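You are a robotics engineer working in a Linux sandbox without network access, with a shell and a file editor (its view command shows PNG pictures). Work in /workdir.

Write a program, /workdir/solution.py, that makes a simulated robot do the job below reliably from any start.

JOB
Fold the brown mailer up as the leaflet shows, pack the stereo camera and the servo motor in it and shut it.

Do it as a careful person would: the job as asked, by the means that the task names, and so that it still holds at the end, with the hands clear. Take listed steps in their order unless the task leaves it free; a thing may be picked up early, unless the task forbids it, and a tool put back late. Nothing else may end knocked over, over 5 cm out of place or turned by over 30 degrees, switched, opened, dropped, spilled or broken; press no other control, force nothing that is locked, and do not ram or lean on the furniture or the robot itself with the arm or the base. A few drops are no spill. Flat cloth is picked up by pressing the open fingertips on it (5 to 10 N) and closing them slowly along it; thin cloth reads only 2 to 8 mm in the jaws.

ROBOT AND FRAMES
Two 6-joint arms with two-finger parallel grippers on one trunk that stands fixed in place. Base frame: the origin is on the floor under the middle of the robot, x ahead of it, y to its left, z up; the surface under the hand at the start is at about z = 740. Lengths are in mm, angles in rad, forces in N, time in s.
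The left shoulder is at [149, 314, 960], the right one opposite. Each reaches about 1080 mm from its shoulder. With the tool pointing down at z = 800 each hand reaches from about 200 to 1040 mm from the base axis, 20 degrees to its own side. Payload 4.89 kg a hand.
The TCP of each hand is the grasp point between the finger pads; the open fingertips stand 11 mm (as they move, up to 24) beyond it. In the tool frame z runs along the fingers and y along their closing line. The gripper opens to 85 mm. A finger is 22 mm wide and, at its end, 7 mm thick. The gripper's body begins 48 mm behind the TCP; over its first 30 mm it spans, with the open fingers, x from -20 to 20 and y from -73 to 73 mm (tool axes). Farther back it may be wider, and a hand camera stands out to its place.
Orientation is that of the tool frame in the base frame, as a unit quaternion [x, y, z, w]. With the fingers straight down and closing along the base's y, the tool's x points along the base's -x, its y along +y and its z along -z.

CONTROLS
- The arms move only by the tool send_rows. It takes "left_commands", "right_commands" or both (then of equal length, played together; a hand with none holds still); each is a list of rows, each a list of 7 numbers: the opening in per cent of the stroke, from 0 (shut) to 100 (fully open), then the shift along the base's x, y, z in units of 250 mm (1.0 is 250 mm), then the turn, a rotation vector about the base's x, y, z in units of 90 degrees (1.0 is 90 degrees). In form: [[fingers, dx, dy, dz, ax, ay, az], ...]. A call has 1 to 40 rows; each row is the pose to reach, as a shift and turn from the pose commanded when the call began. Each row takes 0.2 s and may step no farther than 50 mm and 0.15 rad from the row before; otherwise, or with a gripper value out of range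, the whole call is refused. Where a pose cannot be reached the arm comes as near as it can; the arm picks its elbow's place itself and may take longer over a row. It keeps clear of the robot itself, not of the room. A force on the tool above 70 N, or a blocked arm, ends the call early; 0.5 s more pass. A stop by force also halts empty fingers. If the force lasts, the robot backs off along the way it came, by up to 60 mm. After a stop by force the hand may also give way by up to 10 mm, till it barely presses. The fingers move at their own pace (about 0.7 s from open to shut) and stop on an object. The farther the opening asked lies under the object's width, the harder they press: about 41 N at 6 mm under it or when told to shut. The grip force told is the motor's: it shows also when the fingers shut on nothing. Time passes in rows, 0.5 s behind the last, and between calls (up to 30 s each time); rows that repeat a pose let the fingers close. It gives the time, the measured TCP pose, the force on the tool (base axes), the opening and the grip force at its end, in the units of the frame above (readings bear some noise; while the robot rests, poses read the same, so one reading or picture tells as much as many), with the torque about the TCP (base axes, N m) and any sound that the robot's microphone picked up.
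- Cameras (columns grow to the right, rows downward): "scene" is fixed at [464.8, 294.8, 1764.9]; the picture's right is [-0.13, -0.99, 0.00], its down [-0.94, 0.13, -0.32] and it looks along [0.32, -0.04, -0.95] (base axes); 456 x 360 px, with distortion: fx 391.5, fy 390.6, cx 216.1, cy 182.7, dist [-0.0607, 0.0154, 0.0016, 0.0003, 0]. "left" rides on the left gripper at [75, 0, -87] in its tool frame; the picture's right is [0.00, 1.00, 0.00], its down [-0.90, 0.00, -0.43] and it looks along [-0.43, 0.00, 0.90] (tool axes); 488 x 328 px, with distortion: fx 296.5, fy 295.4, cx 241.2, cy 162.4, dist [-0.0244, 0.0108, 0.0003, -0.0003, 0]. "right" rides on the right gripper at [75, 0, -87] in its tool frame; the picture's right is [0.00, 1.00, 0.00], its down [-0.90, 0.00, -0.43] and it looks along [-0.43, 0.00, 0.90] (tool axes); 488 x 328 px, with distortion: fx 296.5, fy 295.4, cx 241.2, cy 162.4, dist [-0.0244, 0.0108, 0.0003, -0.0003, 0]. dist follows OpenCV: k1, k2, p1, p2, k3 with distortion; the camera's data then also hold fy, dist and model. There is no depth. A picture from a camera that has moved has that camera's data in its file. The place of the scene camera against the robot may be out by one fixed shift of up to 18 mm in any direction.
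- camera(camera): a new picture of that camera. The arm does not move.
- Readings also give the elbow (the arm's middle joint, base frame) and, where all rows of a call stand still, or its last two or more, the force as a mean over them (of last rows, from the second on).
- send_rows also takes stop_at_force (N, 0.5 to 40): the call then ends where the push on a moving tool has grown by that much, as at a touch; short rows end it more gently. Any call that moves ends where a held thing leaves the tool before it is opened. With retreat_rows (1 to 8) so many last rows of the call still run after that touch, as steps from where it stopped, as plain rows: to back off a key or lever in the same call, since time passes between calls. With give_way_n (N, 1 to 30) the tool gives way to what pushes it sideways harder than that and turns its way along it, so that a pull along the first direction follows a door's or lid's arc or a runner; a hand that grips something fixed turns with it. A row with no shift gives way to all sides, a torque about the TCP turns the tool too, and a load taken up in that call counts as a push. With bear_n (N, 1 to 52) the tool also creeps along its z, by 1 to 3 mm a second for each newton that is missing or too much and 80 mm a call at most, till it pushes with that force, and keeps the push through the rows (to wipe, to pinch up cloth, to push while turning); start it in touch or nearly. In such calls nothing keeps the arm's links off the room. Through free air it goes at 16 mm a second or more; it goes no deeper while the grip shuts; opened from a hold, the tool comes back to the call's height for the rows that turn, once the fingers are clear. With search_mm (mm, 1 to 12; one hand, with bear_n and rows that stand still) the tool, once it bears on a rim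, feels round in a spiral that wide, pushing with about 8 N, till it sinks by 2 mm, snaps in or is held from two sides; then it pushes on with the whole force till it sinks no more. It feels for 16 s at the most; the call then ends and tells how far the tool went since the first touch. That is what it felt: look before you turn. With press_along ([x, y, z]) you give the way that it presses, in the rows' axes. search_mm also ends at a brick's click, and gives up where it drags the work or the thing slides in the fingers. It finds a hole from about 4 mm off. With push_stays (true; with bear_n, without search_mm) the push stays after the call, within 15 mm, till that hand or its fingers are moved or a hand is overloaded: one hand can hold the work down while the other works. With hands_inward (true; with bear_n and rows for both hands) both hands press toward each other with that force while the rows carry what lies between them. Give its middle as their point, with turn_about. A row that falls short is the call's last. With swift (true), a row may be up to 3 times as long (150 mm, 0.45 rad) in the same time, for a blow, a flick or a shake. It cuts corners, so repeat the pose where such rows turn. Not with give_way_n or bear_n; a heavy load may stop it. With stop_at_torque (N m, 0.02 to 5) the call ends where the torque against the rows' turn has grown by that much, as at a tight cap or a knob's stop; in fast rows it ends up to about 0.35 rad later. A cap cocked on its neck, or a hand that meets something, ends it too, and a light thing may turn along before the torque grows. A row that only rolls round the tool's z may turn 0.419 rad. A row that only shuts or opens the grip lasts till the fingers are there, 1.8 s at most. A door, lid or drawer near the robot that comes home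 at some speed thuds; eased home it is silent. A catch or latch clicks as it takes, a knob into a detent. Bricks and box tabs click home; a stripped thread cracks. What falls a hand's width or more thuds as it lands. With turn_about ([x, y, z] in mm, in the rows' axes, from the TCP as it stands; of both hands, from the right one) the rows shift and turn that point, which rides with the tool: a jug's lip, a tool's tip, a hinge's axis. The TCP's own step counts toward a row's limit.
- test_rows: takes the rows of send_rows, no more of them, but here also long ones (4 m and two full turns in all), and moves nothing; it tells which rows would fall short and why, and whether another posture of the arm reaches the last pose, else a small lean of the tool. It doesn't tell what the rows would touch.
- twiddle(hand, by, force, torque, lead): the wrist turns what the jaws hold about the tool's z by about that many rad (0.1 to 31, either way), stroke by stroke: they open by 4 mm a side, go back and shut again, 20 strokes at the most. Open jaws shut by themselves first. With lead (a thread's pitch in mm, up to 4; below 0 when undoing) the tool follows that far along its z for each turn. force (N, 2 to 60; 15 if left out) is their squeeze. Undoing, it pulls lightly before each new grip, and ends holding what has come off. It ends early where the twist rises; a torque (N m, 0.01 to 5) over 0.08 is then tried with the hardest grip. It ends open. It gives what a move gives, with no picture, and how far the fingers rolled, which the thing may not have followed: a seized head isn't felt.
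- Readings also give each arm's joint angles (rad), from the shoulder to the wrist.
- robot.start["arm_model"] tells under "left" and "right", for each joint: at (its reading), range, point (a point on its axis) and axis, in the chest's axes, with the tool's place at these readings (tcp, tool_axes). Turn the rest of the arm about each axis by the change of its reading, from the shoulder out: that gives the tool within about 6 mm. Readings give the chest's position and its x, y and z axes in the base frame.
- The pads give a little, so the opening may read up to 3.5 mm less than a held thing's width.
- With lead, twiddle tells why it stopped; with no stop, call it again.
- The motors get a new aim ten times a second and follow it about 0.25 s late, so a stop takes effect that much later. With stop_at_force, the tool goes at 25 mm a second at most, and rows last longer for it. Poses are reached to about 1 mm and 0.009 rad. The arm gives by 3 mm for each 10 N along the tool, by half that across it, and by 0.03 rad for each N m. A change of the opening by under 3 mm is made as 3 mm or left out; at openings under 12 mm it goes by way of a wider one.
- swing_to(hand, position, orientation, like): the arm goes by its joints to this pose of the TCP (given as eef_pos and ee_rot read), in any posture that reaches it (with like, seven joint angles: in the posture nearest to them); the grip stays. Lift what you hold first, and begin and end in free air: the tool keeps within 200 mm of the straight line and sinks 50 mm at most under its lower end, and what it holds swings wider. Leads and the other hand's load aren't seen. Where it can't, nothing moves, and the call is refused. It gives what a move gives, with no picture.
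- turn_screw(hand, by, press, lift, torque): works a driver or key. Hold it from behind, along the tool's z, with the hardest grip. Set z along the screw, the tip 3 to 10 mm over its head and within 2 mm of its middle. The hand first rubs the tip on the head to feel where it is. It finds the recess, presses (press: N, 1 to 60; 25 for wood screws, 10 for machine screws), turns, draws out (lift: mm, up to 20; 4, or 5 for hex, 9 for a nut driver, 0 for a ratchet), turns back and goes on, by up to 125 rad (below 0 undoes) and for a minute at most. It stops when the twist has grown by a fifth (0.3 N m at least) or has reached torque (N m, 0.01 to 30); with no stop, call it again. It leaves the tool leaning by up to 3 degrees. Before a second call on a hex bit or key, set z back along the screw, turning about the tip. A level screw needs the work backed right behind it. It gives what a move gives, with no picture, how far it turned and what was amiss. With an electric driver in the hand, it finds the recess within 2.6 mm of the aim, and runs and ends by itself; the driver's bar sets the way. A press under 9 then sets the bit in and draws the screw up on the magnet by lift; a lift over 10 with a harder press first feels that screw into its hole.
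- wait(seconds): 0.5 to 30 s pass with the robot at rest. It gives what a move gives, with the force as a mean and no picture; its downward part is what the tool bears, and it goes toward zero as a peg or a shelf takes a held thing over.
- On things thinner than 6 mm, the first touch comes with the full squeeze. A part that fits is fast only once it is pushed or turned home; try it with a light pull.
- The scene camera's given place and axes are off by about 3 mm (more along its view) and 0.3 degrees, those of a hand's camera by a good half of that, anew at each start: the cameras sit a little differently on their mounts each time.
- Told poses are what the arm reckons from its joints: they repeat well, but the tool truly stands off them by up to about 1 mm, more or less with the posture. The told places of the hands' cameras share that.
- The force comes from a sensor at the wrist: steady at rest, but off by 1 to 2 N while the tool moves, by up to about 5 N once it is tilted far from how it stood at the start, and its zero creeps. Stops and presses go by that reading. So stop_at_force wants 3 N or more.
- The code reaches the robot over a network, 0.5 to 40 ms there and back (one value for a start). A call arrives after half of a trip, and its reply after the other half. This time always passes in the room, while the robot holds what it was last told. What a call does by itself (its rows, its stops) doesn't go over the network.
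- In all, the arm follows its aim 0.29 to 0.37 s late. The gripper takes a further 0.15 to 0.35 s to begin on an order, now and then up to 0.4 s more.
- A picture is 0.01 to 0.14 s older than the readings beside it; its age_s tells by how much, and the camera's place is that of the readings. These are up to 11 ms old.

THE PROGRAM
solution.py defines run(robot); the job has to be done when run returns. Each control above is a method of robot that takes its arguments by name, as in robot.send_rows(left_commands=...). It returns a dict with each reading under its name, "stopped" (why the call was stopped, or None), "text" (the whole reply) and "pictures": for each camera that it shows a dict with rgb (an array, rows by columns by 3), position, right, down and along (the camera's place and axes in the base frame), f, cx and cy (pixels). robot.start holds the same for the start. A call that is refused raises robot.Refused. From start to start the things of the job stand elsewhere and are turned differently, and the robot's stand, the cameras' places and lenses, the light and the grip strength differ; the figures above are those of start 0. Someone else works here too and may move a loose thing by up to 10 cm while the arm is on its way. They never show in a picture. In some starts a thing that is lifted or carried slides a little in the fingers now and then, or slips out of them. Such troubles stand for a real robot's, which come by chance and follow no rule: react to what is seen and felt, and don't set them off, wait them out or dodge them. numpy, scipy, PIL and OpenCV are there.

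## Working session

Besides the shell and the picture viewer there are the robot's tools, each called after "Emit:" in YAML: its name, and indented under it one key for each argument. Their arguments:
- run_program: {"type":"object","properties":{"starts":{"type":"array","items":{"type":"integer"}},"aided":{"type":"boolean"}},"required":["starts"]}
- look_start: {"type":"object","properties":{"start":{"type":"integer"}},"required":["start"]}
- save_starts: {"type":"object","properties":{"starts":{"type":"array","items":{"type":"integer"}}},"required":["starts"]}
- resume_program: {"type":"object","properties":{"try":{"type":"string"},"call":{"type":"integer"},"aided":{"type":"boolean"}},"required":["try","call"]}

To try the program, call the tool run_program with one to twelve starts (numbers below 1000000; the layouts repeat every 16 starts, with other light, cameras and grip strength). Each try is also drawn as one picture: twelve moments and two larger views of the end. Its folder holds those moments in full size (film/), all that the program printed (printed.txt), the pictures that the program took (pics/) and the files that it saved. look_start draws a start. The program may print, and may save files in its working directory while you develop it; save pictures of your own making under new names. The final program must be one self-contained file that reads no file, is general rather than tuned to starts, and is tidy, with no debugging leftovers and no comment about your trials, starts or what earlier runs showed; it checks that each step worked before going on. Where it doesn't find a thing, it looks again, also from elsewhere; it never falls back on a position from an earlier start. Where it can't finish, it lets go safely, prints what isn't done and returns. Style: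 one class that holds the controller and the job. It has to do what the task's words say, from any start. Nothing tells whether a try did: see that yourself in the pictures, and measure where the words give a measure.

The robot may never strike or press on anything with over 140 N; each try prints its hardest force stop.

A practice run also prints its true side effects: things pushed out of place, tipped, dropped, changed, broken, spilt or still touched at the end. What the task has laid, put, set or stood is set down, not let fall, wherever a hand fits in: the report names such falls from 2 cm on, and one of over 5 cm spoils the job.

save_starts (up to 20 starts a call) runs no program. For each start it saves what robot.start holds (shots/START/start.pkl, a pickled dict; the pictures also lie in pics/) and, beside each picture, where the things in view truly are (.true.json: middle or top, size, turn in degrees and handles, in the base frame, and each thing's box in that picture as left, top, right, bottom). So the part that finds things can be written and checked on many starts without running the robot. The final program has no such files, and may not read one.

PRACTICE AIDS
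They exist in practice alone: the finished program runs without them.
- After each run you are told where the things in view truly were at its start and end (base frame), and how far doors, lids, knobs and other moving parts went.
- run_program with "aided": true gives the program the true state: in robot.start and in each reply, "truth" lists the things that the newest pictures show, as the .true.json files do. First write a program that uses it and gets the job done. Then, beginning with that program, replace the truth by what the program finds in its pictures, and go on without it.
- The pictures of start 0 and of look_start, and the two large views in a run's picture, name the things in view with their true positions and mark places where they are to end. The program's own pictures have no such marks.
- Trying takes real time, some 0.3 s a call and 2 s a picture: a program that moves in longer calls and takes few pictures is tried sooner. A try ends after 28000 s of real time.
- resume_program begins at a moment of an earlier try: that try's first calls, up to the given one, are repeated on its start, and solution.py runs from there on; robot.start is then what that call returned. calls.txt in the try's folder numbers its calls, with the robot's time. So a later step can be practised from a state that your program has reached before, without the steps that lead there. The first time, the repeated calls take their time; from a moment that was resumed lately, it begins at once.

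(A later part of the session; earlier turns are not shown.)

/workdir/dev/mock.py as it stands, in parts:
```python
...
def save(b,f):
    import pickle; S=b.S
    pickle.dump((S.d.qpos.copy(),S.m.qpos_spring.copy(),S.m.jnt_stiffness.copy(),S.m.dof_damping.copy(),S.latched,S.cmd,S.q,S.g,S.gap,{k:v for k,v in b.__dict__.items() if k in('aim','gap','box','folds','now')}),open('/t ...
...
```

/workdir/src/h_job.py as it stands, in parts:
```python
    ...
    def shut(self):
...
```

Emit:
run_program:
  starts: [30008,30022,30037,30057,30074,30093,30111,30115,30142,30144,30161,30178]

```text
start 30008: the program ran to its end; ended at 880 s after 371 calls; force stops 0; side effects: none; picture: runs/088_start30008/film.png
truly, at the start (base frame, mm): brown mailer middle [763.0, 148.0, 741.0], turned 178.0 degrees; stereo camera middle [1068.0, 134.0, 750.0], turned 20.0 degrees; brown mailer inside top [763.0, 144.0, 743.0], turned 178.0 degrees; servo motor middle [489.0, 71.0, 749.0], turned -160.0 degrees; mailer leaflet middle [751.0, -245.0, 873.0], turned -174.0 degrees; brown mailer right lid wing middle [658.0, -14.0, 741.0], turned to 0.0 degrees (shut 90.0, open 0.0); brown mailer right front ear middle [658.0, 234.0, 741.0], turned to -0.0 degrees (shut 90.0, open 0.0); brown mailer front wall middle [766.0, 231.0, 741.0], turned to 0.0 degrees (shut 90.0, open 0.0); brown mailer right back ear middle [651.0, 70.0, 741.0], turned to 0.0 degrees (shut 90.0, open 0.0); brown mailer tuck flap middle [753.0, -95.0, 741.0], turned to -0.0 degrees (shut 90.0, open 0.0); brown mailer lid middle [756.0, -17.0, 741.0], turned to -0.0 degrees (shut 90.0, open 0.0); brown mailer right outer wall middle [645.0, 153.0, 741.0], turned to -0.0 degrees (shut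 90.0, open 0.0); brown mailer right wall top middle [612.0, 154.0, 741.0], turned to 0.0 degrees (shut 90.0, open 0.0); brown mailer right inner wall middle [580.0, 155.0, 741.0], turned to 0.0 degrees (shut 90.0, open 0.0); brown mailer back wall middle [760.0, 64.0, 741.0], turned to -0.0 degrees (shut 90.0, open 0.0); brown mailer left front ear middle [875.0, 226.0, 741.0], turned to -0.0 degrees (shut 90.0, open 0.0)
truly, at the end (base frame, mm): stapler arm middle [309.0, -340.0, 781.0], turned to -0.0 degrees (shut 0.0, open 9.0); stapler middle [310.0, -340.0, 756.0], turned 160.0 degrees
truly, parts that move: brown mailer right lid wing turns from 90 (shut) to 0 (open) degrees: 0 at the start, -0.3 to 168.9 on the way, 94.5 at the end; brown mailer right front ear turns from 90 (shut) to 0 (open) degrees: -0 at the start, -0 to 137.8 on the way, 89.5 at the end; brown mailer front wall turns from 90 (shut) to 0 (open) degrees: 0 at the start, 0 to 123.2 on the way, 89.3 at the end; brown mailer right back ear turns from 90 (shut) to 0 (open) degrees: 0 at the start, 0 to 137.4 on the way, 89.5 at the end; brown mailer tuck flap turns from 90 (shut) to 0 (open) degrees: -0 at the start, -0 to 123.3 on the way, 88.2 at the end; brown mailer lid turns from 90 (shut) to 0 (open) degrees: -0 at the start, -16.3 to 91.4 on the way, 91.4 at the end; brown mailer right outer wall turns from 90 (shut) to 0 (open) degrees: -0 at the start, -0.2 to 90.5 on the way, 89.5 at the end; brown mailer right wall top turns from 90 (shut) to 0 (open) degrees: 0 at the start, -2.3 to 93 on the way, 92.6 at the end
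The mailer is folded, packed and shut.

start 30022: the program ran to its end; ended at 874 s after 354 calls; force stops 0; side effects: none; picture: runs/088_start30022/film.png
truly, at the start (base frame, mm): brown mailer middle [767.0, 108.0, 741.0], turned 80.0 degrees; stereo camera middle [1045.0, 99.0, 750.0], turned 126.0 degrees; brown mailer inside top [763.0, 109.0, 743.0], turned 80.0 degrees; servo motor middle [586.0, -41.0, 749.0], turned 45.0 degrees; mailer leaflet middle [757.0, -225.0, 873.0], turned -169.0 degrees; brown mailer right lid wing middle [620.0, 233.0, 741.0], turned to 0.0 degrees (shut 90.0, open 0.0); brown mailer right back ear middle [705.0, 229.0, 741.0], turned to 0.0 degrees (shut 90.0, open 0.0); brown mailer left lid wing middle [587.0, 39.0, 741.0], turned to 0.0 degrees (shut 90.0, open 0.0); brown mailer lid middle [604.0, 136.0, 741.0], turned to -0.0 degrees (shut 90.0, open 0.0); brown mailer tuck flap middle [527.0, 149.0, 741.0], turned to -0.0 degrees (shut 90.0, open 0.0); brown mailer left inner wall middle [737.0, -73.0, 741.0], turned to 0.0 degrees (shut 90.0, open 0.0); brown mailer left back ear middle [668.0, 15.0, 741.0], turned to 0.0 degrees (shut 90.0, open 0.0); brown mailer back wall middle [685.0, 122.0, 741.0], turned to -0.0 degrees (shut 90.0, open 0.0); brown mailer left wall top middle [742.0, -41.0, 741.0], turned to 0.0 degrees (shut 90.0, open 0.0); brown mailer right wall top middle [793.0, 257.0, 741.0], turned to -0.0 degrees (shut 90.0, open 0.0); brown mailer right outer wall middle [787.0, 224.0, 741.0], turned to -0.0 degrees (shut 90.0, open 0.0)
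truly, at the end (base frame, mm): stapler arm middle [309.0, -340.0, 781.0], turned to -0.0 degrees (shut 0.0, open 9.0); stapler middle [310.0, -340.0, 756.0], turned 160.0 degrees
truly, parts that move: brown mailer right lid wing turns from 90 (shut) to 0 (open) degrees: 0 at the start, -0.1 to 168.7 on the way, 94.6 at the end; brown mailer right back ear turns from 90 (shut) to 0 (open) degrees: 0 at the start, 0 to 135.8 on the way, 89.5 at the end; brown mailer left lid wing turns from 90 (shut) to 0 (open) degrees: 0 at the start, -1.2 to 168 on the way, 94.5 at the end; brown mailer lid turns from 90 (shut) to 0 (open) degrees: -0 at the start, -17.3 to 91.5 on the way, 91.5 at the end; brown mailer tuck flap turns from 90 (shut) to 0 (open) degrees: -0 at the start, -0 to 116.9 on the way, 88.1 at the end; brown mailer left inner wall turns from 90 (shut) to 0 (open) degrees: 0 at the start, 0 to 140.5 on the way, 87.5 at the end; brown mailer left back ear turns from 90 (shut) to 0 (open) degrees: 0 at the start, -1.9 to 134.8 on the way, 90 at the end; brown mailer back wall turns from 90 (shut) to 0 (open) degrees: -0 at the start, -0.2 to 127.3 on the way, 91 at the end
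The mailer is folded, packed and shut.

start 30037: the program ran to its end; ended at 834 s after 329 calls; force stops 0; side effects: none; picture: runs/088_start30037/film.png
truly, at the start (base frame, mm): brown mailer middle [798.0, 286.0, 741.0], turned -86.0 degrees; stereo camera middle [1058.0, 537.0, 750.0], turned -126.0 degrees; brown mailer inside top [802.0, 286.0, 743.0], turned -86.0 degrees; servo motor middle [604.0, 68.0, 749.0], turned -168.0 degrees; brown mailer right front ear middle [724.0, 172.0, 741.0], turned to -0.0 degrees (shut 90.0, open 0.0); brown mailer right inner wall middle [811.0, 103.0, 741.0], turned to 0.0 degrees (shut 90.0, open 0.0); brown mailer right wall top middle [809.0, 135.0, 741.0], turned to 0.0 degrees (shut 90.0, open 0.0); brown mailer right outer wall middle [807.0, 168.0, 741.0], turned to -0.0 degrees (shut 90.0, open 0.0); brown mailer left front ear middle [708.0, 388.0, 741.0], turned to -0.0 degrees (shut 90.0, open 0.0); brown mailer front wall middle [715.0, 280.0, 741.0], turned to 0.0 degrees (shut 90.0, open 0.0); brown mailer right back ear middle [888.0, 183.0, 741.0], turned to 0.0 degrees (shut 90.0, open 0.0); brown mailer left inner wall middle [785.0, 469.0, 741.0], turned to 0.0 degrees (shut 90.0, open 0.0); brown mailer left wall top middle [787.0, 436.0, 741.0], turned to 0.0 degrees (shut 90.0, open 0.0); brown mailer left outer wall middle [790.0, 404.0, 741.0], turned to -0.0 degrees (shut 90.0, open 0.0)
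truly, at the end (base frame, mm): 
truly, parts that move: brown mailer right front ear turns from 90 (shut) to 0 (open) degrees: -0 at the start, -0 to 136.2 on the way, 89.5 at the end; brown mailer right inner wall turns from 90 (shut) to 0 (open) degrees: 0 at the start, 0 to 139 on the way, 88.6 at the end; brown mailer right wall top turns from 90 (shut) to 0 (open) degrees: 0 at the start, -1.8 to 91.7 on the way, 90.7 at the end; brown mailer right outer wall turns from 90 (shut) to 0 (open) degrees: -0 at the start, -0.1 to 90.5 on the way, 89.5 at the end; brown mailer left front ear turns from 90 (shut) to 0 (open) degrees: -0 at the start, -0 to 137 on the way, 90 at the end; brown mailer front wall turns from 90 (shut) to 0 (open) degrees: 0 at the start, 0 to 122.7 on the way, 89.3 at the end; brown mailer right back ear turns from 90 (shut) to 0 (open) degrees: 0 at the start, 0 to 137.4 on the way, 89.5 at the end; brown mailer left inner wall turns from 90 (shut) to 0 (open) degrees: 0 at the start, 0 to 140.3 on the way, 88.5 at the end
The mailer is folded, packed and shut.

start 30057: the program ran to its end; ended at 815 s after 321 calls; force stops 0; side effects: none; picture: runs/088_start30057/film.png
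truly, at the start (base frame, mm): brown mailer middle [781.0, 338.0, 741.0], turned 175.0 degrees; stereo camera middle [985.0, 553.0, 750.0], turned -99.0 degrees; brown mailer inside top [780.0, 334.0, 743.0], turned 175.0 degrees; servo motor middle [546.0, 72.0, 749.0], turned 86.0 degrees; brown mailer right front ear middle [679.0, 429.0, 741.0], turned to -0.0 degrees (shut 90.0, open 0.0); brown mailer right inner wall middle [598.0, 353.0, 741.0], turned to 0.0 degrees (shut 90.0, open 0.0); brown mailer right wall top middle [630.0, 350.0, 741.0], turned to 0.0 degrees (shut 90.0, open 0.0); brown mailer right outer wall middle [663.0, 348.0, 741.0], turned to -0.0 degrees (shut 90.0, open 0.0); brown mailer front wall middle [787.0, 421.0, 741.0], turned to 0.0 degrees (shut 90.0, open 0.0); brown mailer right back ear middle [666.0, 265.0, 741.0], turned to 0.0 degrees (shut 90.0, open 0.0); brown mailer right lid wing middle [669.0, 181.0, 741.0], turned to 0.0 degrees (shut 90.0, open 0.0); brown mailer back wall middle [774.0, 255.0, 741.0], turned to -0.0 degrees (shut 90.0, open 0.0); brown mailer tuck flap middle [761.0, 95.0, 741.0], turned to -0.0 degrees (shut 90.0, open 0.0)
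truly, at the end (base frame, mm): 
truly, parts that move: brown mailer right front ear turns from 90 (shut) to 0 (open) degrees: -0 at the start, -0 to 135.5 on the way, 89.5 at the end; brown mailer right inner wall turns from 90 (shut) to 0 (open) degrees: 0 at the start, 0 to 138.9 on the way, 88.5 at the end; brown mailer right wall top turns from 90 (shut) to 0 (open) degrees: 0 at the start, -2.5 to 91.5 on the way, 90.8 at the end; brown mailer right outer wall turns from 90 (shut) to 0 (open) degrees: -0 at the start, -0.2 to 90.5 on the way, 89.5 at the end; brown mailer front wall turns from 90 (shut) to 0 (open) degrees: 0 at the start, 0 to 123.2 on the way, 89.2 at the end; brown mailer right back ear turns from 90 (shut) to 0 (open) degrees: 0 at the start, 0 to 136.8 on the way, 89.5 at the end; brown mailer right lid wing turns from 90 (shut) to 0 (open) degrees: 0 at the start, -1.5 to 168 on the way, 94.4 at the end; brown mailer back wall turns from 90 (shut) to 0 (open) degrees: -0 at the start, -0.2 to 127.6 on the way, 91.2 at the end
The mailer is folded, packed and shut.

start 30074: the program ran to its end; ended at 828 s after 326 calls; force stops 0; side effects: none; picture: runs/088_start30074/film.png
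truly, at the start (base frame, mm): brown mailer middle [761.0, 337.0, 741.0], turned -125.0 degrees; stereo camera middle [1016.0, 416.0, 750.0], turned 104.0 degrees; brown mailer inside top [764.0, 335.0, 743.0], turned -125.0 degrees; servo motor middle [583.0, 77.0, 749.0], turned 27.0 degrees; brown mailer right front ear middle [631.0, 296.0, 741.0], turned to -0.0 degrees (shut 90.0, open 0.0); brown mailer front wall middle [693.0, 385.0, 741.0], turned to 0.0 degrees (shut 90.0, open 0.0); brown mailer left front ear middle [757.0, 473.0, 741.0], turned to -0.0 degrees (shut 90.0, open 0.0); brown mailer right outer wall middle [692.0, 241.0, 741.0], turned to -0.0 degrees (shut 90.0, open 0.0); brown mailer right wall top middle [673.0, 214.0, 741.0], turned to 0.0 degrees (shut 90.0, open 0.0); brown mailer right inner wall middle [655.0, 188.0, 741.0], turned to 0.0 degrees (shut 90.0, open 0.0); brown mailer left outer wall middle [829.0, 433.0, 741.0], turned to -0.0 degrees (shut 90.0, open 0.0); brown mailer right back ear middle [765.0, 201.0, 741.0], turned to 0.0 degrees (shut 90.0, open 0.0); brown mailer left wall top middle [848.0, 460.0, 741.0], turned to 0.0 degrees (shut 90.0, open 0.0); brown mailer back wall middle [829.0, 289.0, 741.0], turned to -0.0 degrees (shut 90.0, open 0.0); brown mailer left inner wall middle [867.0, 487.0, 741.0], turned to 0.0 degrees (shut 90.0, open 0.0)
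truly, at the end (base frame, mm): 
truly, parts that move: brown mailer right front ear turns from 90 (shut) to 0 (open) degrees: -0 at the start, -0 to 136.7 on the way, 89.5 at the end; brown mailer front wall turns from 90 (shut) to 0 (open) degrees: 0 at the start, 0 to 122.7 on the way, 89.4 at the end; brown mailer left front ear turns from 90 (shut) to 0 (open) degrees: -0 at the start, -0 to 136.9 on the way, 89.5 at the end; brown mailer right outer wall turns from 90 (shut) to 0 (open) degrees: -0 at the start, -0.1 to 90.5 on the way, 89.5 at the end; brown mailer right wall top turns from 90 (shut) to 0 (open) degrees: 0 at the start, -1.9 to 92.2 on the way, 91 at the end; brown mailer right inner wall turns from 90 (shut) to 0 (open) degrees: 0 at the start, 0 to 140.9 on the way, 88.3 at the end; brown mailer left outer wall turns from 90 (shut) to 0 (open) degrees: -0 at the start, -0.1 to 90.5 on the way, 89.5 at the end; brown mailer right back ear turns from 90 (shut) to 0 (open) degrees: 0 at the start, 0 to 136.4 on the way, 89.5 at the end
The mailer is folded, packed and shut.

start 30093: the program ran to its end; ended at 815 s after 329 calls; force stops 0; side effects: none; picture: runs/088_start30093/film.png
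truly, at the start (base frame, mm): brown mailer middle [780.0, 277.0, 741.0], turned -123.0 degrees; stereo camera middle [1096.0, 340.0, 750.0], turned 52.0 degrees; brown mailer inside top [784.0, 275.0, 743.0], turned -123.0 degrees; servo motor middle [568.0, 99.0, 749.0], turned -38.0 degrees; brown mailer right front ear middle [653.0, 230.0, 741.0], turned to -0.0 degrees (shut 90.0, open 0.0); brown mailer front wall middle [710.0, 322.0, 741.0], turned to 0.0 degrees (shut 90.0, open 0.0); brown mailer right inner wall middle [681.0, 123.0, 741.0], turned to 0.0 degrees (shut 90.0, open 0.0); brown mailer right wall top middle [699.0, 150.0, 741.0], turned to 0.0 degrees (shut 90.0, open 0.0); brown mailer left front ear middle [770.0, 413.0, 741.0], turned to -0.0 degrees (shut 90.0, open 0.0); brown mailer right outer wall middle [717.0, 178.0, 741.0], turned to -0.0 degrees (shut 90.0, open 0.0); brown mailer right back ear middle [791.0, 141.0, 741.0], turned to 0.0 degrees (shut 90.0, open 0.0)
truly, at the end (base frame, mm): 
truly, parts that move: brown mailer right front ear turns from 90 (shut) to 0 (open) degrees: -0 at the start, -0 to 137.1 on the way, 89.5 at the end; brown mailer front wall turns from 90 (shut) to 0 (open) degrees: 0 at the start, 0 to 123.3 on the way, 89.2 at the end; brown mailer right inner wall turns from 90 (shut) to 0 (open) degrees: 0 at the start, 0 to 140.6 on the way, 87.6 at the end; brown mailer right wall top turns from 90 (shut) to 0 (open) degrees: 0 at the start, -2.2 to 93.3 on the way, 91.7 at the end; brown mailer left front ear turns from 90 (shut) to 0 (open) degrees: -0 at the start, -0 to 137.6 on the way, 90 at the end; brown mailer right outer wall turns from 90 (shut) to 0 (open) degrees: -0 at the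 start, -0.2 to 90.5 on the way, 89.5 at the end; brown mailer right back ear turns from 90 (shut) to 0 (open) degrees: 0 at the start, 0 to 137.1 on the way, 89.5 at the end; brown mailer left outer wall turns from 90 (shut) to 0 (open) degrees: -0 at the start, -0.3 to 90.5 on the way, 89.5 at the end
The mailer is folded, packed and shut.

start 30111: the program ran to its end; ended at 807 s after 326 calls; force stops 0; side effects: none; picture: runs/088_start30111/film.png
truly, at the start (base frame, mm): brown mailer middle [753.0, 150.0, 741.0], turned -158.0 degrees; stereo camera middle [1064.0, 169.0, 750.0], turned 90.0 degrees; brown mailer inside top [755.0, 146.0, 743.0], turned -158.0 degrees; servo motor middle [456.0, 78.0, 749.0], turned -19.0 degrees; brown mailer right inner wall middle [584.0, 80.0, 741.0], turned to 0.0 degrees (shut 90.0, open 0.0); brown mailer right lid wing middle [725.0, -41.0, 741.0], turned to 0.0 degrees (shut 90.0, open 0.0); brown mailer right back ear middle [684.0, 32.0, 741.0], turned to 0.0 degrees (shut 90.0, open 0.0); brown mailer right wall top middle [613.0, 92.0, 741.0], turned to 0.0 degrees (shut 90.0, open 0.0); brown mailer right outer wall middle [644.0, 105.0, 741.0], turned to -0.0 degrees (shut 90.0, open 0.0); brown mailer front wall middle [721.0, 227.0, 741.0], turned to 0.0 degrees (shut 90.0, open 0.0); mailer leaflet middle [800.0, -266.0, 873.0], turned 180.0 degrees; brown mailer right front ear middle [621.0, 184.0, 741.0], turned to -0.0 degrees (shut 90.0, open 0.0); brown mailer left front ear middle [822.0, 267.0, 741.0], turned to -0.0 degrees (shut 90.0, open 0.0); brown mailer lid middle [816.0, -3.0, 741.0], turned to -0.0 degrees (shut 90.0, open 0.0); brown mailer back wall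 middle [785.0, 72.0, 741.0], turned to -0.0 degrees (shut 90.0, open 0.0); brown mailer tuck flap middle [846.0, -76.0, 741.0], turned to -0.0 degrees (shut 90.0, open 0.0)
truly, at the end (base frame, mm): stapler arm middle [309.0, -340.0, 781.0], turned to -0.0 degrees (shut 0.0, open 9.0); stapler middle [310.0, -340.0, 756.0], turned 160.0 degrees
truly, parts that move: brown mailer right inner wall turns from 90 (shut) to 0 (open) degrees: 0 at the start, 0 to 140.7 on the way, 86.9 at the end; brown mailer right lid wing turns from 90 (shut) to 0 (open) degrees: 0 at the start, 0 to 167.8 on the way, 94.2 at the end; brown mailer right back ear turns from 90 (shut) to 0 (open) degrees: 0 at the start, 0 to 134.8 on the way, 89.5 at the end; brown mailer right wall top turns from 90 (shut) to 0 (open) degrees: 0 at the start, -2.2 to 92.8 on the way, 92.4 at the end; brown mailer right outer wall turns from 90 (shut) to 0 (open) degrees: -0 at the start, -0.2 to 90.5 on the way, 89.5 at the end; brown mailer front wall turns from 90 (shut) to 0 (open) degrees: 0 at the start, 0 to 123.7 on the way, 89.2 at the end; brown mailer right front ear turns from 90 (shut) to 0 (open) degrees: -0 at the start, -0 to 135.3 on the way, 89.5 at the end; brown mailer left front ear turns from 90 (shut) to 0 (open) degrees: -0 at the start, -0 to 136.2 on the way, 89.9 at the end
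The mailer is folded, packed and shut.

start 30115: the program ran to its end; ended at 857 s after 343 calls; force stops 0; side effects: none; picture: runs/088_start30115/film.png
truly, at the start (base frame, mm): brown mailer middle [830.0, 400.0, 741.0], turned 104.0 degrees; stereo camera middle [1046.0, 585.0, 750.0], turned -145.0 degrees; brown mailer inside top [826.0, 399.0, 743.0], turned 104.0 degrees; servo motor middle [476.0, 133.0, 749.0], turned -83.0 degrees; brown mailer right lid wing middle [644.0, 455.0, 741.0], turned to 0.0 degrees (shut 90.0, open 0.0); brown mailer right back ear middle [723.0, 485.0, 741.0], turned to 0.0 degrees (shut 90.0, open 0.0); brown mailer tuck flap middle [594.0, 340.0, 741.0], turned to -0.0 degrees (shut 90.0, open 0.0); brown mailer lid middle [669.0, 359.0, 741.0], turned to -0.0 degrees (shut 90.0, open 0.0); brown mailer right inner wall middle [784.0, 578.0, 741.0], turned to 0.0 degrees (shut 90.0, open 0.0); brown mailer right wall top middle [792.0, 547.0, 741.0], turned to 0.0 degrees (shut 90.0, open 0.0); brown mailer right outer wall middle [800.0, 515.0, 741.0], turned to -0.0 degrees (shut 90.0, open 0.0); brown mailer back wall middle [749.0, 380.0, 741.0], turned to -0.0 degrees (shut 90.0, open 0.0); brown mailer left lid wing middle [693.0, 264.0, 741.0], turned to 0.0 degrees (shut 90.0, open 0.0); brown mailer right front ear middle [882.0, 526.0, 741.0], turned to -0.0 degrees (shut 90.0, open 0.0)
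truly, at the end (base frame, mm): brown mailer left wall top middle [479.0, 190.0, 800.0], turned to 91.3 degrees (shut 90.0, open 0.0)
truly, parts that move: brown mailer right lid wing turns from 90 (shut) to 0 (open) degrees: 0 at the start, -0.5 to 167.6 on the way, 93.8 at the end; brown mailer right back ear turns from 90 (shut) to 0 (open) degrees: 0 at the start, 0 to 135.1 on the way, 89.5 at the end; brown mailer tuck flap turns from 90 (shut) to 0 (open) degrees: -0 at the start, -0 to 119 on the way, 88.1 at the end; brown mailer lid turns from 90 (shut) to 0 (open) degrees: -0 at the start, -17.3 to 91.5 on the way, 91.4 at the end; brown mailer right inner wall turns from 90 (shut) to 0 (open) degrees: 0 at the start, 0 to 140.9 on the way, 89.1 at the end; brown mailer right wall top turns from 90 (shut) to 0 (open) degrees: 0 at the start, -2 to 90.5 on the way, 90.2 at the end; brown mailer right outer wall turns from 90 (shut) to 0 (open) degrees: -0 at the start, -0.2 to 90.5 on the way, 89.5 at the end; brown mailer back wall turns from 90 (shut) to 0 (open) degrees: -0 at the start, -0.9 to 127.3 on the way, 91.1 at the end
The mailer is folded, packed and shut.

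start 30142: the program ran to its end; ended at 859 s after 336 calls; force stops 0; side effects: none; picture: runs/088_start30142/film.png
truly, at the start (base frame, mm): brown mailer middle [763.0, 44.0, 741.0], turned 92.0 degrees; stereo camera middle [1039.0, 103.0, 750.0], turned 1.0 degrees; brown mailer inside top [759.0, 44.0, 743.0], turned 92.0 degrees; servo motor middle [456.0, 145.0, 749.0], turned -113.0 degrees; mailer leaflet middle [775.0, -271.0, 873.0], turned -180.0 degrees; brown mailer right lid wing middle [594.0, 138.0, 741.0], turned to 0.0 degrees (shut 90.0, open 0.0); brown mailer left lid wing middle [600.0, -59.0, 741.0], turned to 0.0 degrees (shut 90.0, open 0.0); brown mailer left back ear middle [684.0, -67.0, 741.0], turned to 0.0 degrees (shut 90.0, open 0.0); brown mailer left inner wall middle [768.0, -139.0, 741.0], turned to 0.0 degrees (shut 90.0, open 0.0); brown mailer right back ear middle [678.0, 150.0, 741.0], turned to 0.0 degrees (shut 90.0, open 0.0); wiring chart middle [790.0, -466.0, 880.0], turned 0.0 degrees; brown mailer left wall top middle [767.0, -107.0, 741.0], turned to 0.0 degrees (shut 90.0, open 0.0); brown mailer tuck flap middle [519.0, 38.0, 741.0], turned to -0.0 degrees (shut 90.0, open 0.0); brown mailer lid middle [598.0, 40.0, 741.0], turned to -0.0 degrees (shut 90.0, open 0.0); brown mailer left outer wall middle [766.0, -74.0, 741.0], turned to -0.0 degrees (shut 90.0, open 0.0); stapler arm middle [309.0, -340.0, 781.0], turned to -0.0 degrees (shut 0.0, open 9.0)
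truly, at the end (base frame, mm): stapler arm middle [309.0, -340.0, 781.0], turned to -0.0 degrees (shut 0.0, open 9.0); stapler middle [310.0, -340.0, 756.0], turned 160.0 degrees
truly, parts that move: brown mailer right lid wing turns from 90 (shut) to 0 (open) degrees: 0 at the start, 0 to 171.3 on the way, 96.5 at the end; brown mailer left lid wing turns from 90 (shut) to 0 (open) degrees: 0 at the start, -1.1 to 168.3 on the way, 93.3 at the end; brown mailer left back ear turns from 90 (shut) to 0 (open) degrees: 0 at the start, -1.4 to 135.7 on the way, 89.8 at the end; brown mailer left inner wall turns from 90 (shut) to 0 (open) degrees: 0 at the start, 0 to 140.4 on the way, 87.5 at the end; brown mailer right back ear turns from 90 (shut) to 0 (open) degrees: 0 at the start, 0 to 135 on the way, 89.5 at the end; brown mailer left wall top turns from 90 (shut) to 0 (open) degrees: 0 at the start, -1.8 to 93.6 on the way, 91.8 at the end; brown mailer tuck flap turns from 90 (shut) to 0 (open) degrees: -0 at the start, -0.4 to 121.7 on the way, 88.3 at the end; brown mailer lid turns from 90 (shut) to 0 (open) degrees: -0 at the start, -16.8 to 91.3 on the way, 91.3 at the end
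The mailer is folded, packed and shut.

start 30144: the program ran to its end; ended at 794 s after 316 calls; force stops 0; side effects: none; picture: runs/088_start30144/film.png
truly, at the start (base frame, mm): brown mailer middle [744.0, 389.0, 741.0], turned -136.0 degrees; stereo camera middle [983.0, 435.0, 750.0], turned 166.0 degrees; brown mailer inside top [747.0, 386.0, 743.0], turned -136.0 degrees; servo motor middle [622.0, 127.0, 749.0], turned 145.0 degrees; brown mailer right front ear middle [609.0, 373.0, 741.0], turned to -0.0 degrees (shut 90.0, open 0.0); brown mailer front wall middle [687.0, 449.0, 741.0], turned to -0.0 degrees (shut 90.0, open 0.0); brown mailer right wall top middle [636.0, 284.0, 741.0], turned to 0.0 degrees (shut 90.0, open 0.0); brown mailer right inner wall middle [613.0, 262.0, 741.0], turned to 0.0 degrees (shut 90.0, open 0.0); brown mailer right outer wall middle [660.0, 307.0, 741.0], turned to -0.0 degrees (shut 90.0, open 0.0); brown mailer left front ear middle [765.0, 524.0, 741.0], turned to -0.0 degrees (shut 90.0, open 0.0); brown mailer right back ear middle [723.0, 255.0, 741.0], turned to 0.0 degrees (shut 90.0, open 0.0); brown mailer right lid wing middle [789.0, 201.0, 741.0], turned to 0.0 degrees (shut 90.0, open 0.0); brown mailer back wall middle [803.0, 329.0, 741.0], turned to -0.0 degrees (shut 90.0, open 0.0); brown mailer left outer wall middle [829.0, 471.0, 741.0], turned to -0.0 degrees (shut 90.0, open 0.0); stapler arm middle [777.0, -340.0, 781.0], turned to -0.0 degrees (shut 0.0, open 9.0); stapler middle [778.0, -339.0, 756.0], turned -155.0 degrees
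truly, at the end (base frame, mm): 
truly, parts that move: brown mailer right front ear turns from 90 (shut) to 0 (open) degrees: -0 at the start, -0 to 135.9 on the way, 89.5 at the end; brown mailer front wall turns from 90 (shut) to 0 (open) degrees: -0 at the start, -0 to 124 on the way, 89.3 at the end; brown mailer right wall top turns from 90 (shut) to 0 (open) degrees: 0 at the start, -1.8 to 91.5 on the way, 90.6 at the end; brown mailer right inner wall turns from 90 (shut) to 0 (open) degrees: 0 at the start, 0 to 140.8 on the way, 88.7 at the end; brown mailer right outer wall turns from 90 (shut) to 0 (open) degrees: -0 at the start, -0.1 to 90.5 on the way, 89.5 at the end; brown mailer left front ear turns from 90 (shut) to 0 (open) degrees: -0 at the start, -0 to 138.5 on the way, 89.8 at the end; brown mailer right back ear turns from 90 (shut) to 0 (open) degrees: 0 at the start, 0 to 136.2 on the way, 89.5 at the end; brown mailer right lid wing turns from 90 (shut) to 0 (open) degrees: 0 at the start, 0 to 167.2 on the way, 93.8 at the end
The mailer is folded, packed and shut.

start 30161: the program ran to its end; ended at 839 s after 342 calls; force stops 0; side effects: none; picture: runs/088_start30161/film.png
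truly, at the start (base frame, mm): brown mailer middle [800.0, 327.0, 741.0], turned -157.0 degrees; stereo camera middle [956.0, 529.0, 750.0], turned -107.0 degrees; brown mailer inside top [801.0, 323.0, 743.0], turned -157.0 degrees; servo motor middle [601.0, 146.0, 749.0], turned -146.0 degrees; brown mailer right front ear middle [668.0, 361.0, 741.0], turned to -0.0 degrees (shut 90.0, open 0.0); brown mailer right lid wing middle [772.0, 136.0, 741.0], turned to 0.0 degrees (shut 90.0, open 0.0); brown mailer front wall middle [768.0, 404.0, 741.0], turned to 0.0 degrees (shut 90.0, open 0.0); brown mailer right inner wall middle [631.0, 256.0, 741.0], turned to 0.0 degrees (shut 90.0, open 0.0); brown mailer right back ear middle [731.0, 209.0, 741.0], turned to 0.0 degrees (shut 90.0, open 0.0); brown mailer right wall top middle [660.0, 269.0, 741.0], turned to 0.0 degrees (shut 90.0, open 0.0); brown mailer right outer wall middle [691.0, 281.0, 741.0], turned to -0.0 degrees (shut 90.0, open 0.0); brown mailer left front ear middle [869.0, 444.0, 741.0], turned to -0.0 degrees (shut 90.0, open 0.0); brown mailer lid middle [863.0, 174.0, 741.0], turned to -0.0 degrees (shut 90.0, open 0.0); brown mailer tuck flap middle [893.0, 102.0, 741.0], turned to -0.0 degrees (shut 90.0, open 0.0)
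truly, at the end (base frame, mm): 
truly, parts that move: brown mailer right front ear turns from 90 (shut) to 0 (open) degrees: -0 at the start, -0 to 137.2 on the way, 89.5 at the end; brown mailer right lid wing turns from 90 (shut) to 0 (open) degrees: 0 at the start, -2.3 to 172 on the way, 96.1 at the end; brown mailer front wall turns from 90 (shut) to 0 (open) degrees: 0 at the start, 0 to 123.4 on the way, 89.4 at the end; brown mailer right inner wall turns from 90 (shut) to 0 (open) degrees: 0 at the start, 0 to 140.8 on the way, 88.5 at the end; brown mailer right back ear turns from 90 (shut) to 0 (open) degrees: 0 at the start, 0 to 138.7 on the way, 89.5 at the end; brown mailer right wall top turns from 90 (shut) to 0 (open) degrees: 0 at the start, -2.3 to 91.6 on the way, 90.9 at the end; brown mailer right outer wall turns from 90 (shut) to 0 (open) degrees: -0 at the start, -0.2 to 90.5 on the way, 89.5 at the end; brown mailer left front ear turns from 90 (shut) to 0 (open) degrees: -0 at the start, -0 to 135.5 on the way, 90 at the end
The mailer is folded, packed and shut.

start 30178: the program ran to its end; ended at 831 s after 332 calls; force stops 0; side effects: none; picture: runs/088_start30178/film.png
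truly, at the start (base frame, mm): brown mailer middle [777.0, 317.0, 741.0], turned -136.0 degrees; stereo camera middle [956.0, 545.0, 750.0], turned 59.0 degrees; brown mailer inside top [779.0, 314.0, 743.0], turned -136.0 degrees; servo motor middle [584.0, 56.0, 749.0], turned 21.0 degrees; brown mailer right inner wall middle [645.0, 190.0, 741.0], turned to 0.0 degrees (shut 90.0, open 0.0); brown mailer right wall top middle [668.0, 212.0, 741.0], turned to 0.0 degrees (shut 90.0, open 0.0); brown mailer right front ear middle [641.0, 301.0, 741.0], turned to -0.0 degrees (shut 90.0, open 0.0); brown mailer front wall middle [719.0, 377.0, 741.0], turned to -0.0 degrees (shut 90.0, open 0.0); brown mailer right outer wall middle [692.0, 235.0, 741.0], turned to -0.0 degrees (shut 90.0, open 0.0); brown mailer right back ear middle [756.0, 183.0, 741.0], turned to 0.0 degrees (shut 90.0, open 0.0); brown mailer right lid wing middle [821.0, 130.0, 741.0], turned to 0.0 degrees (shut 90.0, open 0.0); brown mailer left front ear middle [797.0, 452.0, 741.0], turned to -0.0 degrees (shut 90.0, open 0.0)
truly, at the end (base frame, mm): 
truly, parts that move: brown mailer right inner wall turns from 90 (shut) to 0 (open) degrees: 0 at the start, 0 to 141 on the way, 88.4 at the end; brown mailer right wall top turns from 90 (shut) to 0 (open) degrees: 0 at the start, -2.2 to 92.6 on the way, 90.9 at the end; brown mailer right front ear turns from 90 (shut) to 0 (open) degrees: -0 at the start, -0.5 to 139.4 on the way, 89.5 at the end; brown mailer front wall turns from 90 (shut) to 0 (open) degrees: -0 at the start, -0 to 122.6 on the way, 89.3 at the end; brown mailer right outer wall turns from 90 (shut) to 0 (open) degrees: -0 at the start, -0.2 to 90.5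 on the way, 89.5 at the end; brown mailer right back ear turns from 90 (shut) to 0 (open) degrees: 0 at the start, 0 to 134.5 on the way, 89.5 at the end; brown mailer right lid wing turns from 90 (shut) to 0 (open) degrees: 0 at the start, -1.5 to 169.1 on the way, 95 at the end; brown mailer left front ear turns from 90 (shut) to 0 (open) degrees: -0 at the start, -0 to 137 on the way, 90 at the end
The mailer is folded, packed and shut.
```

```bash
cd /workdir && ls runs/088_start30008/film runs/088_start30008/pics | tr '\n' ' '; echo; cat dev/mont.py; for d in runs/088_*; do echo $d $(cat $d/printed.txt | head -3) $(ls $d/pics/*.png | wc -l); done
```

```text
runs/088_start30008/film: 00_0s.png 01_43s.png 02_67s.png 03_113s.png 04_160s.png 05_207s.png 06_305s.png 07_388s.png 08_543s.png 09_701s.png 10_782s.png 11_880s.png  runs/088_start30008/pics: 000_left.json 000_left.png 000_right.json 000_right.png 000_scene.json 000_scene.png 002_scene.json 002_scene.png 004_left.json 004_left.png 007_left.json 007_left.png 009_left.json 009_left.png 012_left.json 012_left.png 021_left.json 021_left.png 024_left.json 024_left.png 035_left.json 035_left.png 037_left.json 037_left.png 052_left.json 052_left.png 062_left.json 062_left.png 075_left.json 075_left.png 077_left.json 077_left.png 087_left.json 087_left.png 099_left.json 099_left.png 103_right.json 103_right.png 105_right.json 105_right.png 108_right.json 108_right.png 114_left.json 114_left.png 121_left.json 121_left.png 135_right.json 135_right.png 145_left.json 145_left.png 153_left.json 153_left.png 165_left.json 165_left.png 189_left.json 189_left.png 221_right.json 221_right.png 223_right.json 223_right.png 234_right.json 234_right.png 247_left.json 247_left.png 258_left.json 258_left.png 260_left.json 260_left.png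 265_left.json 265_left.png 269_right.json 269_right.png 280_left.json 280_left.png 295_left.json 295_left.png 297_left.json 297_left.png 307_left.json 307_left.png 309_left.json 309_left.png 321_left.json 321_left.png 327_scene.json 327_scene.png 329_left.json 329_left.png 335_left.json 335_left.png 338_right.json 338_right.png 340_right.json 340_right.png 347_scene.json 347_scene.png 349_right.json 349_right.png 355_right.json 355_right.png 358_left.json 358_left.png 374_right.json 374_right.png 376_right.json 376_right.png 395_left.json 395_left.png 417_left.json 417_left.png 
import sys
from PIL import Image,ImageDraw
def mont(files,out,cols=3,scale=1.0):
    ims=[Image.open(f).convert('RGB') for f in files]
    ims=[i.resize((int(i.width*scale),int(i.height*scale)),Image.LANCZOS) for i in ims]
    W=max(i.width for i in ims);H=max(i.height for i in ims);rows=-(-len(ims)//cols)
    M=Image.new('RGB',(W*cols,H*rows))
    for k,(i,f) in enumerate(zip(ims,files)):
        ImageDraw.Draw(i).text((3,3),f.split('/')[-1],fill=(255,255,0)); M.paste(i,((k%cols)*W,(k//cols)*H))
    M.save(out)
if __name__=='__main__': mont(sys.argv[4:],sys.argv[1],int(sys.argv[2]),float(sys.argv[3]))
runs/088_start30008 The mailer is folded, packed and shut. 55
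runs/088_start30022 The mailer is folded, packed and shut. 53
runs/088_start30037 The mailer is folded, packed and shut. 50
runs/088_start30057 The mailer is folded, packed and shut. 47
runs/088_start30074 The mailer is folded, packed and shut. 48
runs/088_start30093 The mailer is folded, packed and shut. 50
runs/088_start30111 The mailer is folded, packed and shut. 48
runs/088_start30115 The mailer is folded, packed and shut. 50
runs/088_start30142 The mailer is folded, packed and shut. 49
runs/088_start30144 The mailer is folded, packed and shut. 47
runs/088_start30161 The mailer is folded, packed and shut. 51
runs/088_start30178 The mailer is folded, packed and shut. 50
```

View /workdir/runs/088_start30008/film.png

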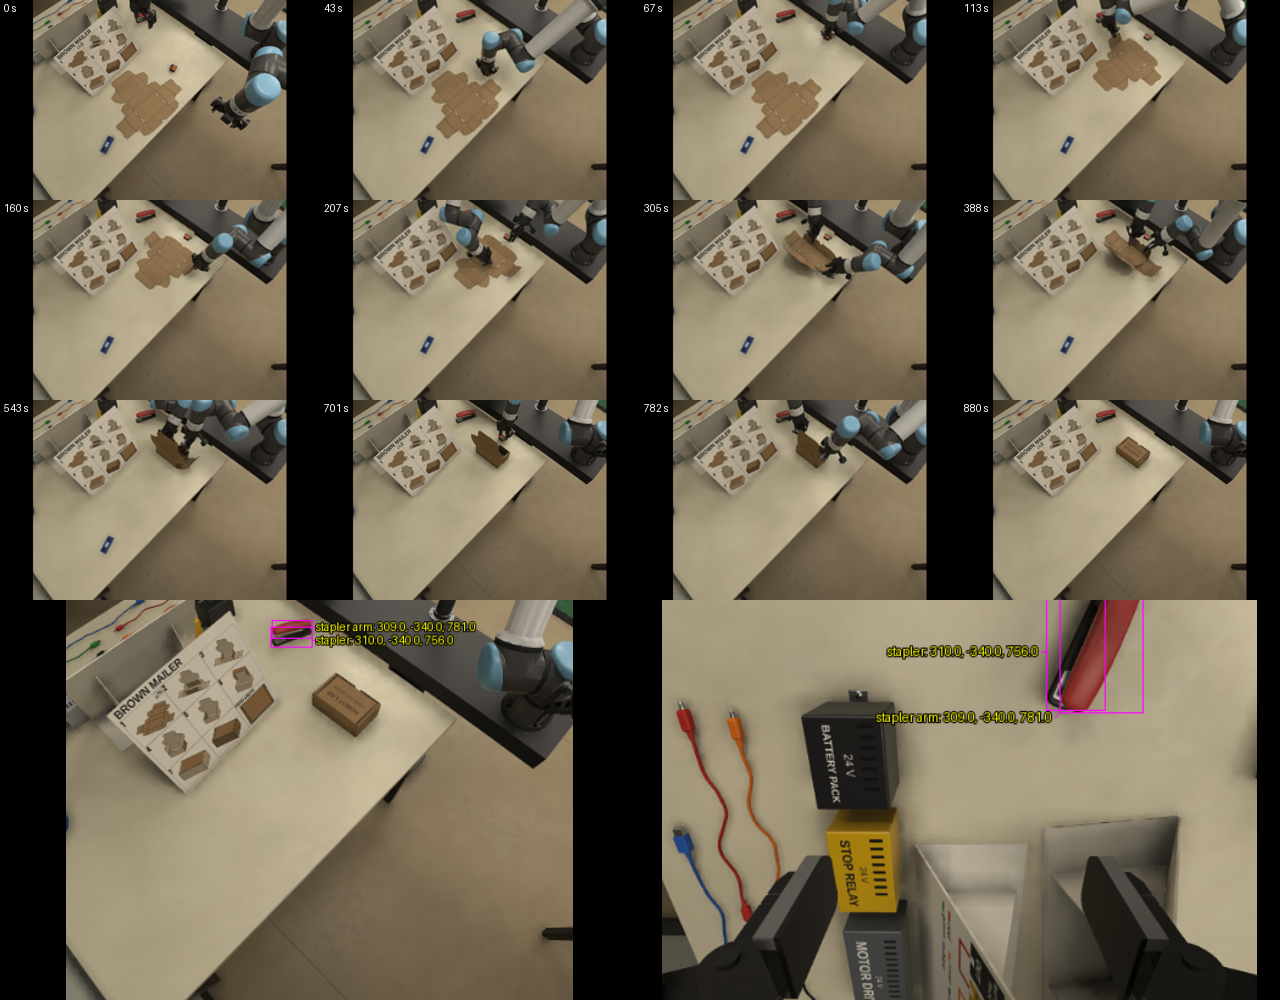

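```bash
cd /workdir && cat > dev/v_end.py <<'EOF'
import sys,glob,os
sys.path.insert(0,'/workdir/dev')
from PIL import Image,ImageDraw
run=sys.argv[1]; A=[];B=[]
for d in sorted(glob.glob('/workdir/runs/%s_start*'%run)):
    P=sorted(glob.glob(d+'/pics/*.png')); k=max(i for i,p in enumerate(P) if 'scene' in p)
    A.append((d[-5:],P[k+1])); B.append((d[-5:],P[-1]))
for L,out in ((A,'/tmp/packed.png'),(B,'/tmp/shut.png')):
    M=Image.new('RGB',(4*400,-(-len(L)//4)*300))
    for k,(n,p) in enumerate(L):
        i=Image.open(p).convert('RGB').crop((44,0,444,300)); ImageDraw.Draw(i).text((3,3),n+' '+os.path.basename(p),fill=(255,255,0)); M.paste(i,(k%4*400,k//4*300))
    M.save(out)
EOF
python3 dev/v_end.py 088
```

```text
(no output)
```

View /tmp/packed.png

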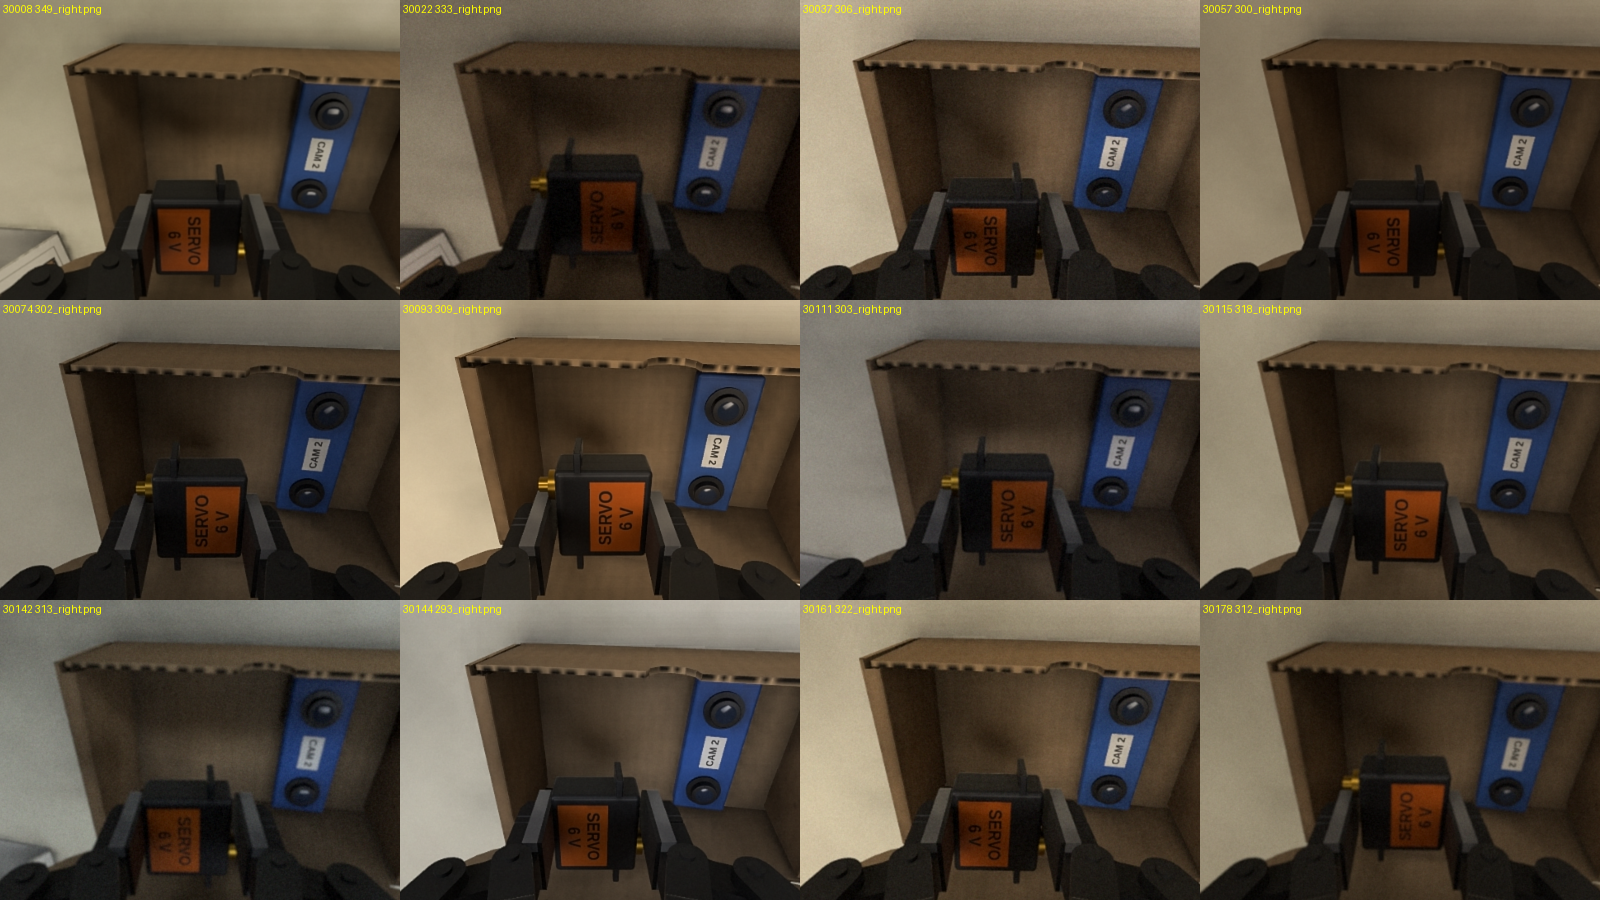

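View /tmp/shut.png

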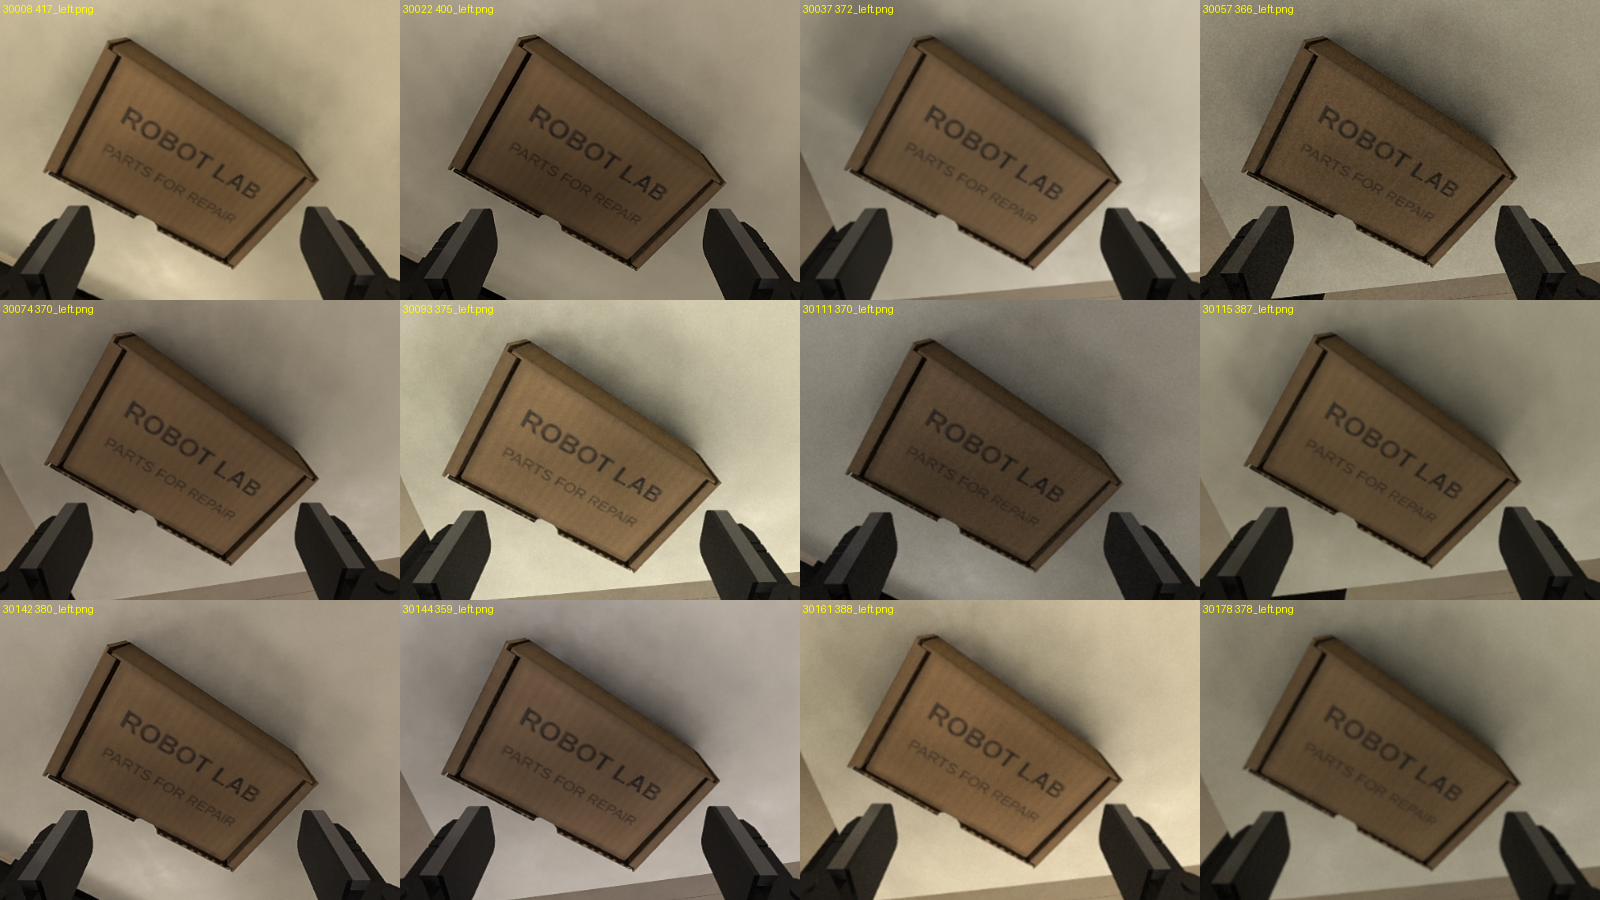

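```bash
cd /workdir && sed -i 's/P\[k+1\]/P[k+2]/' dev/v_end.py && python3 dev/v_end.py 088
```

```text
(no output)
```

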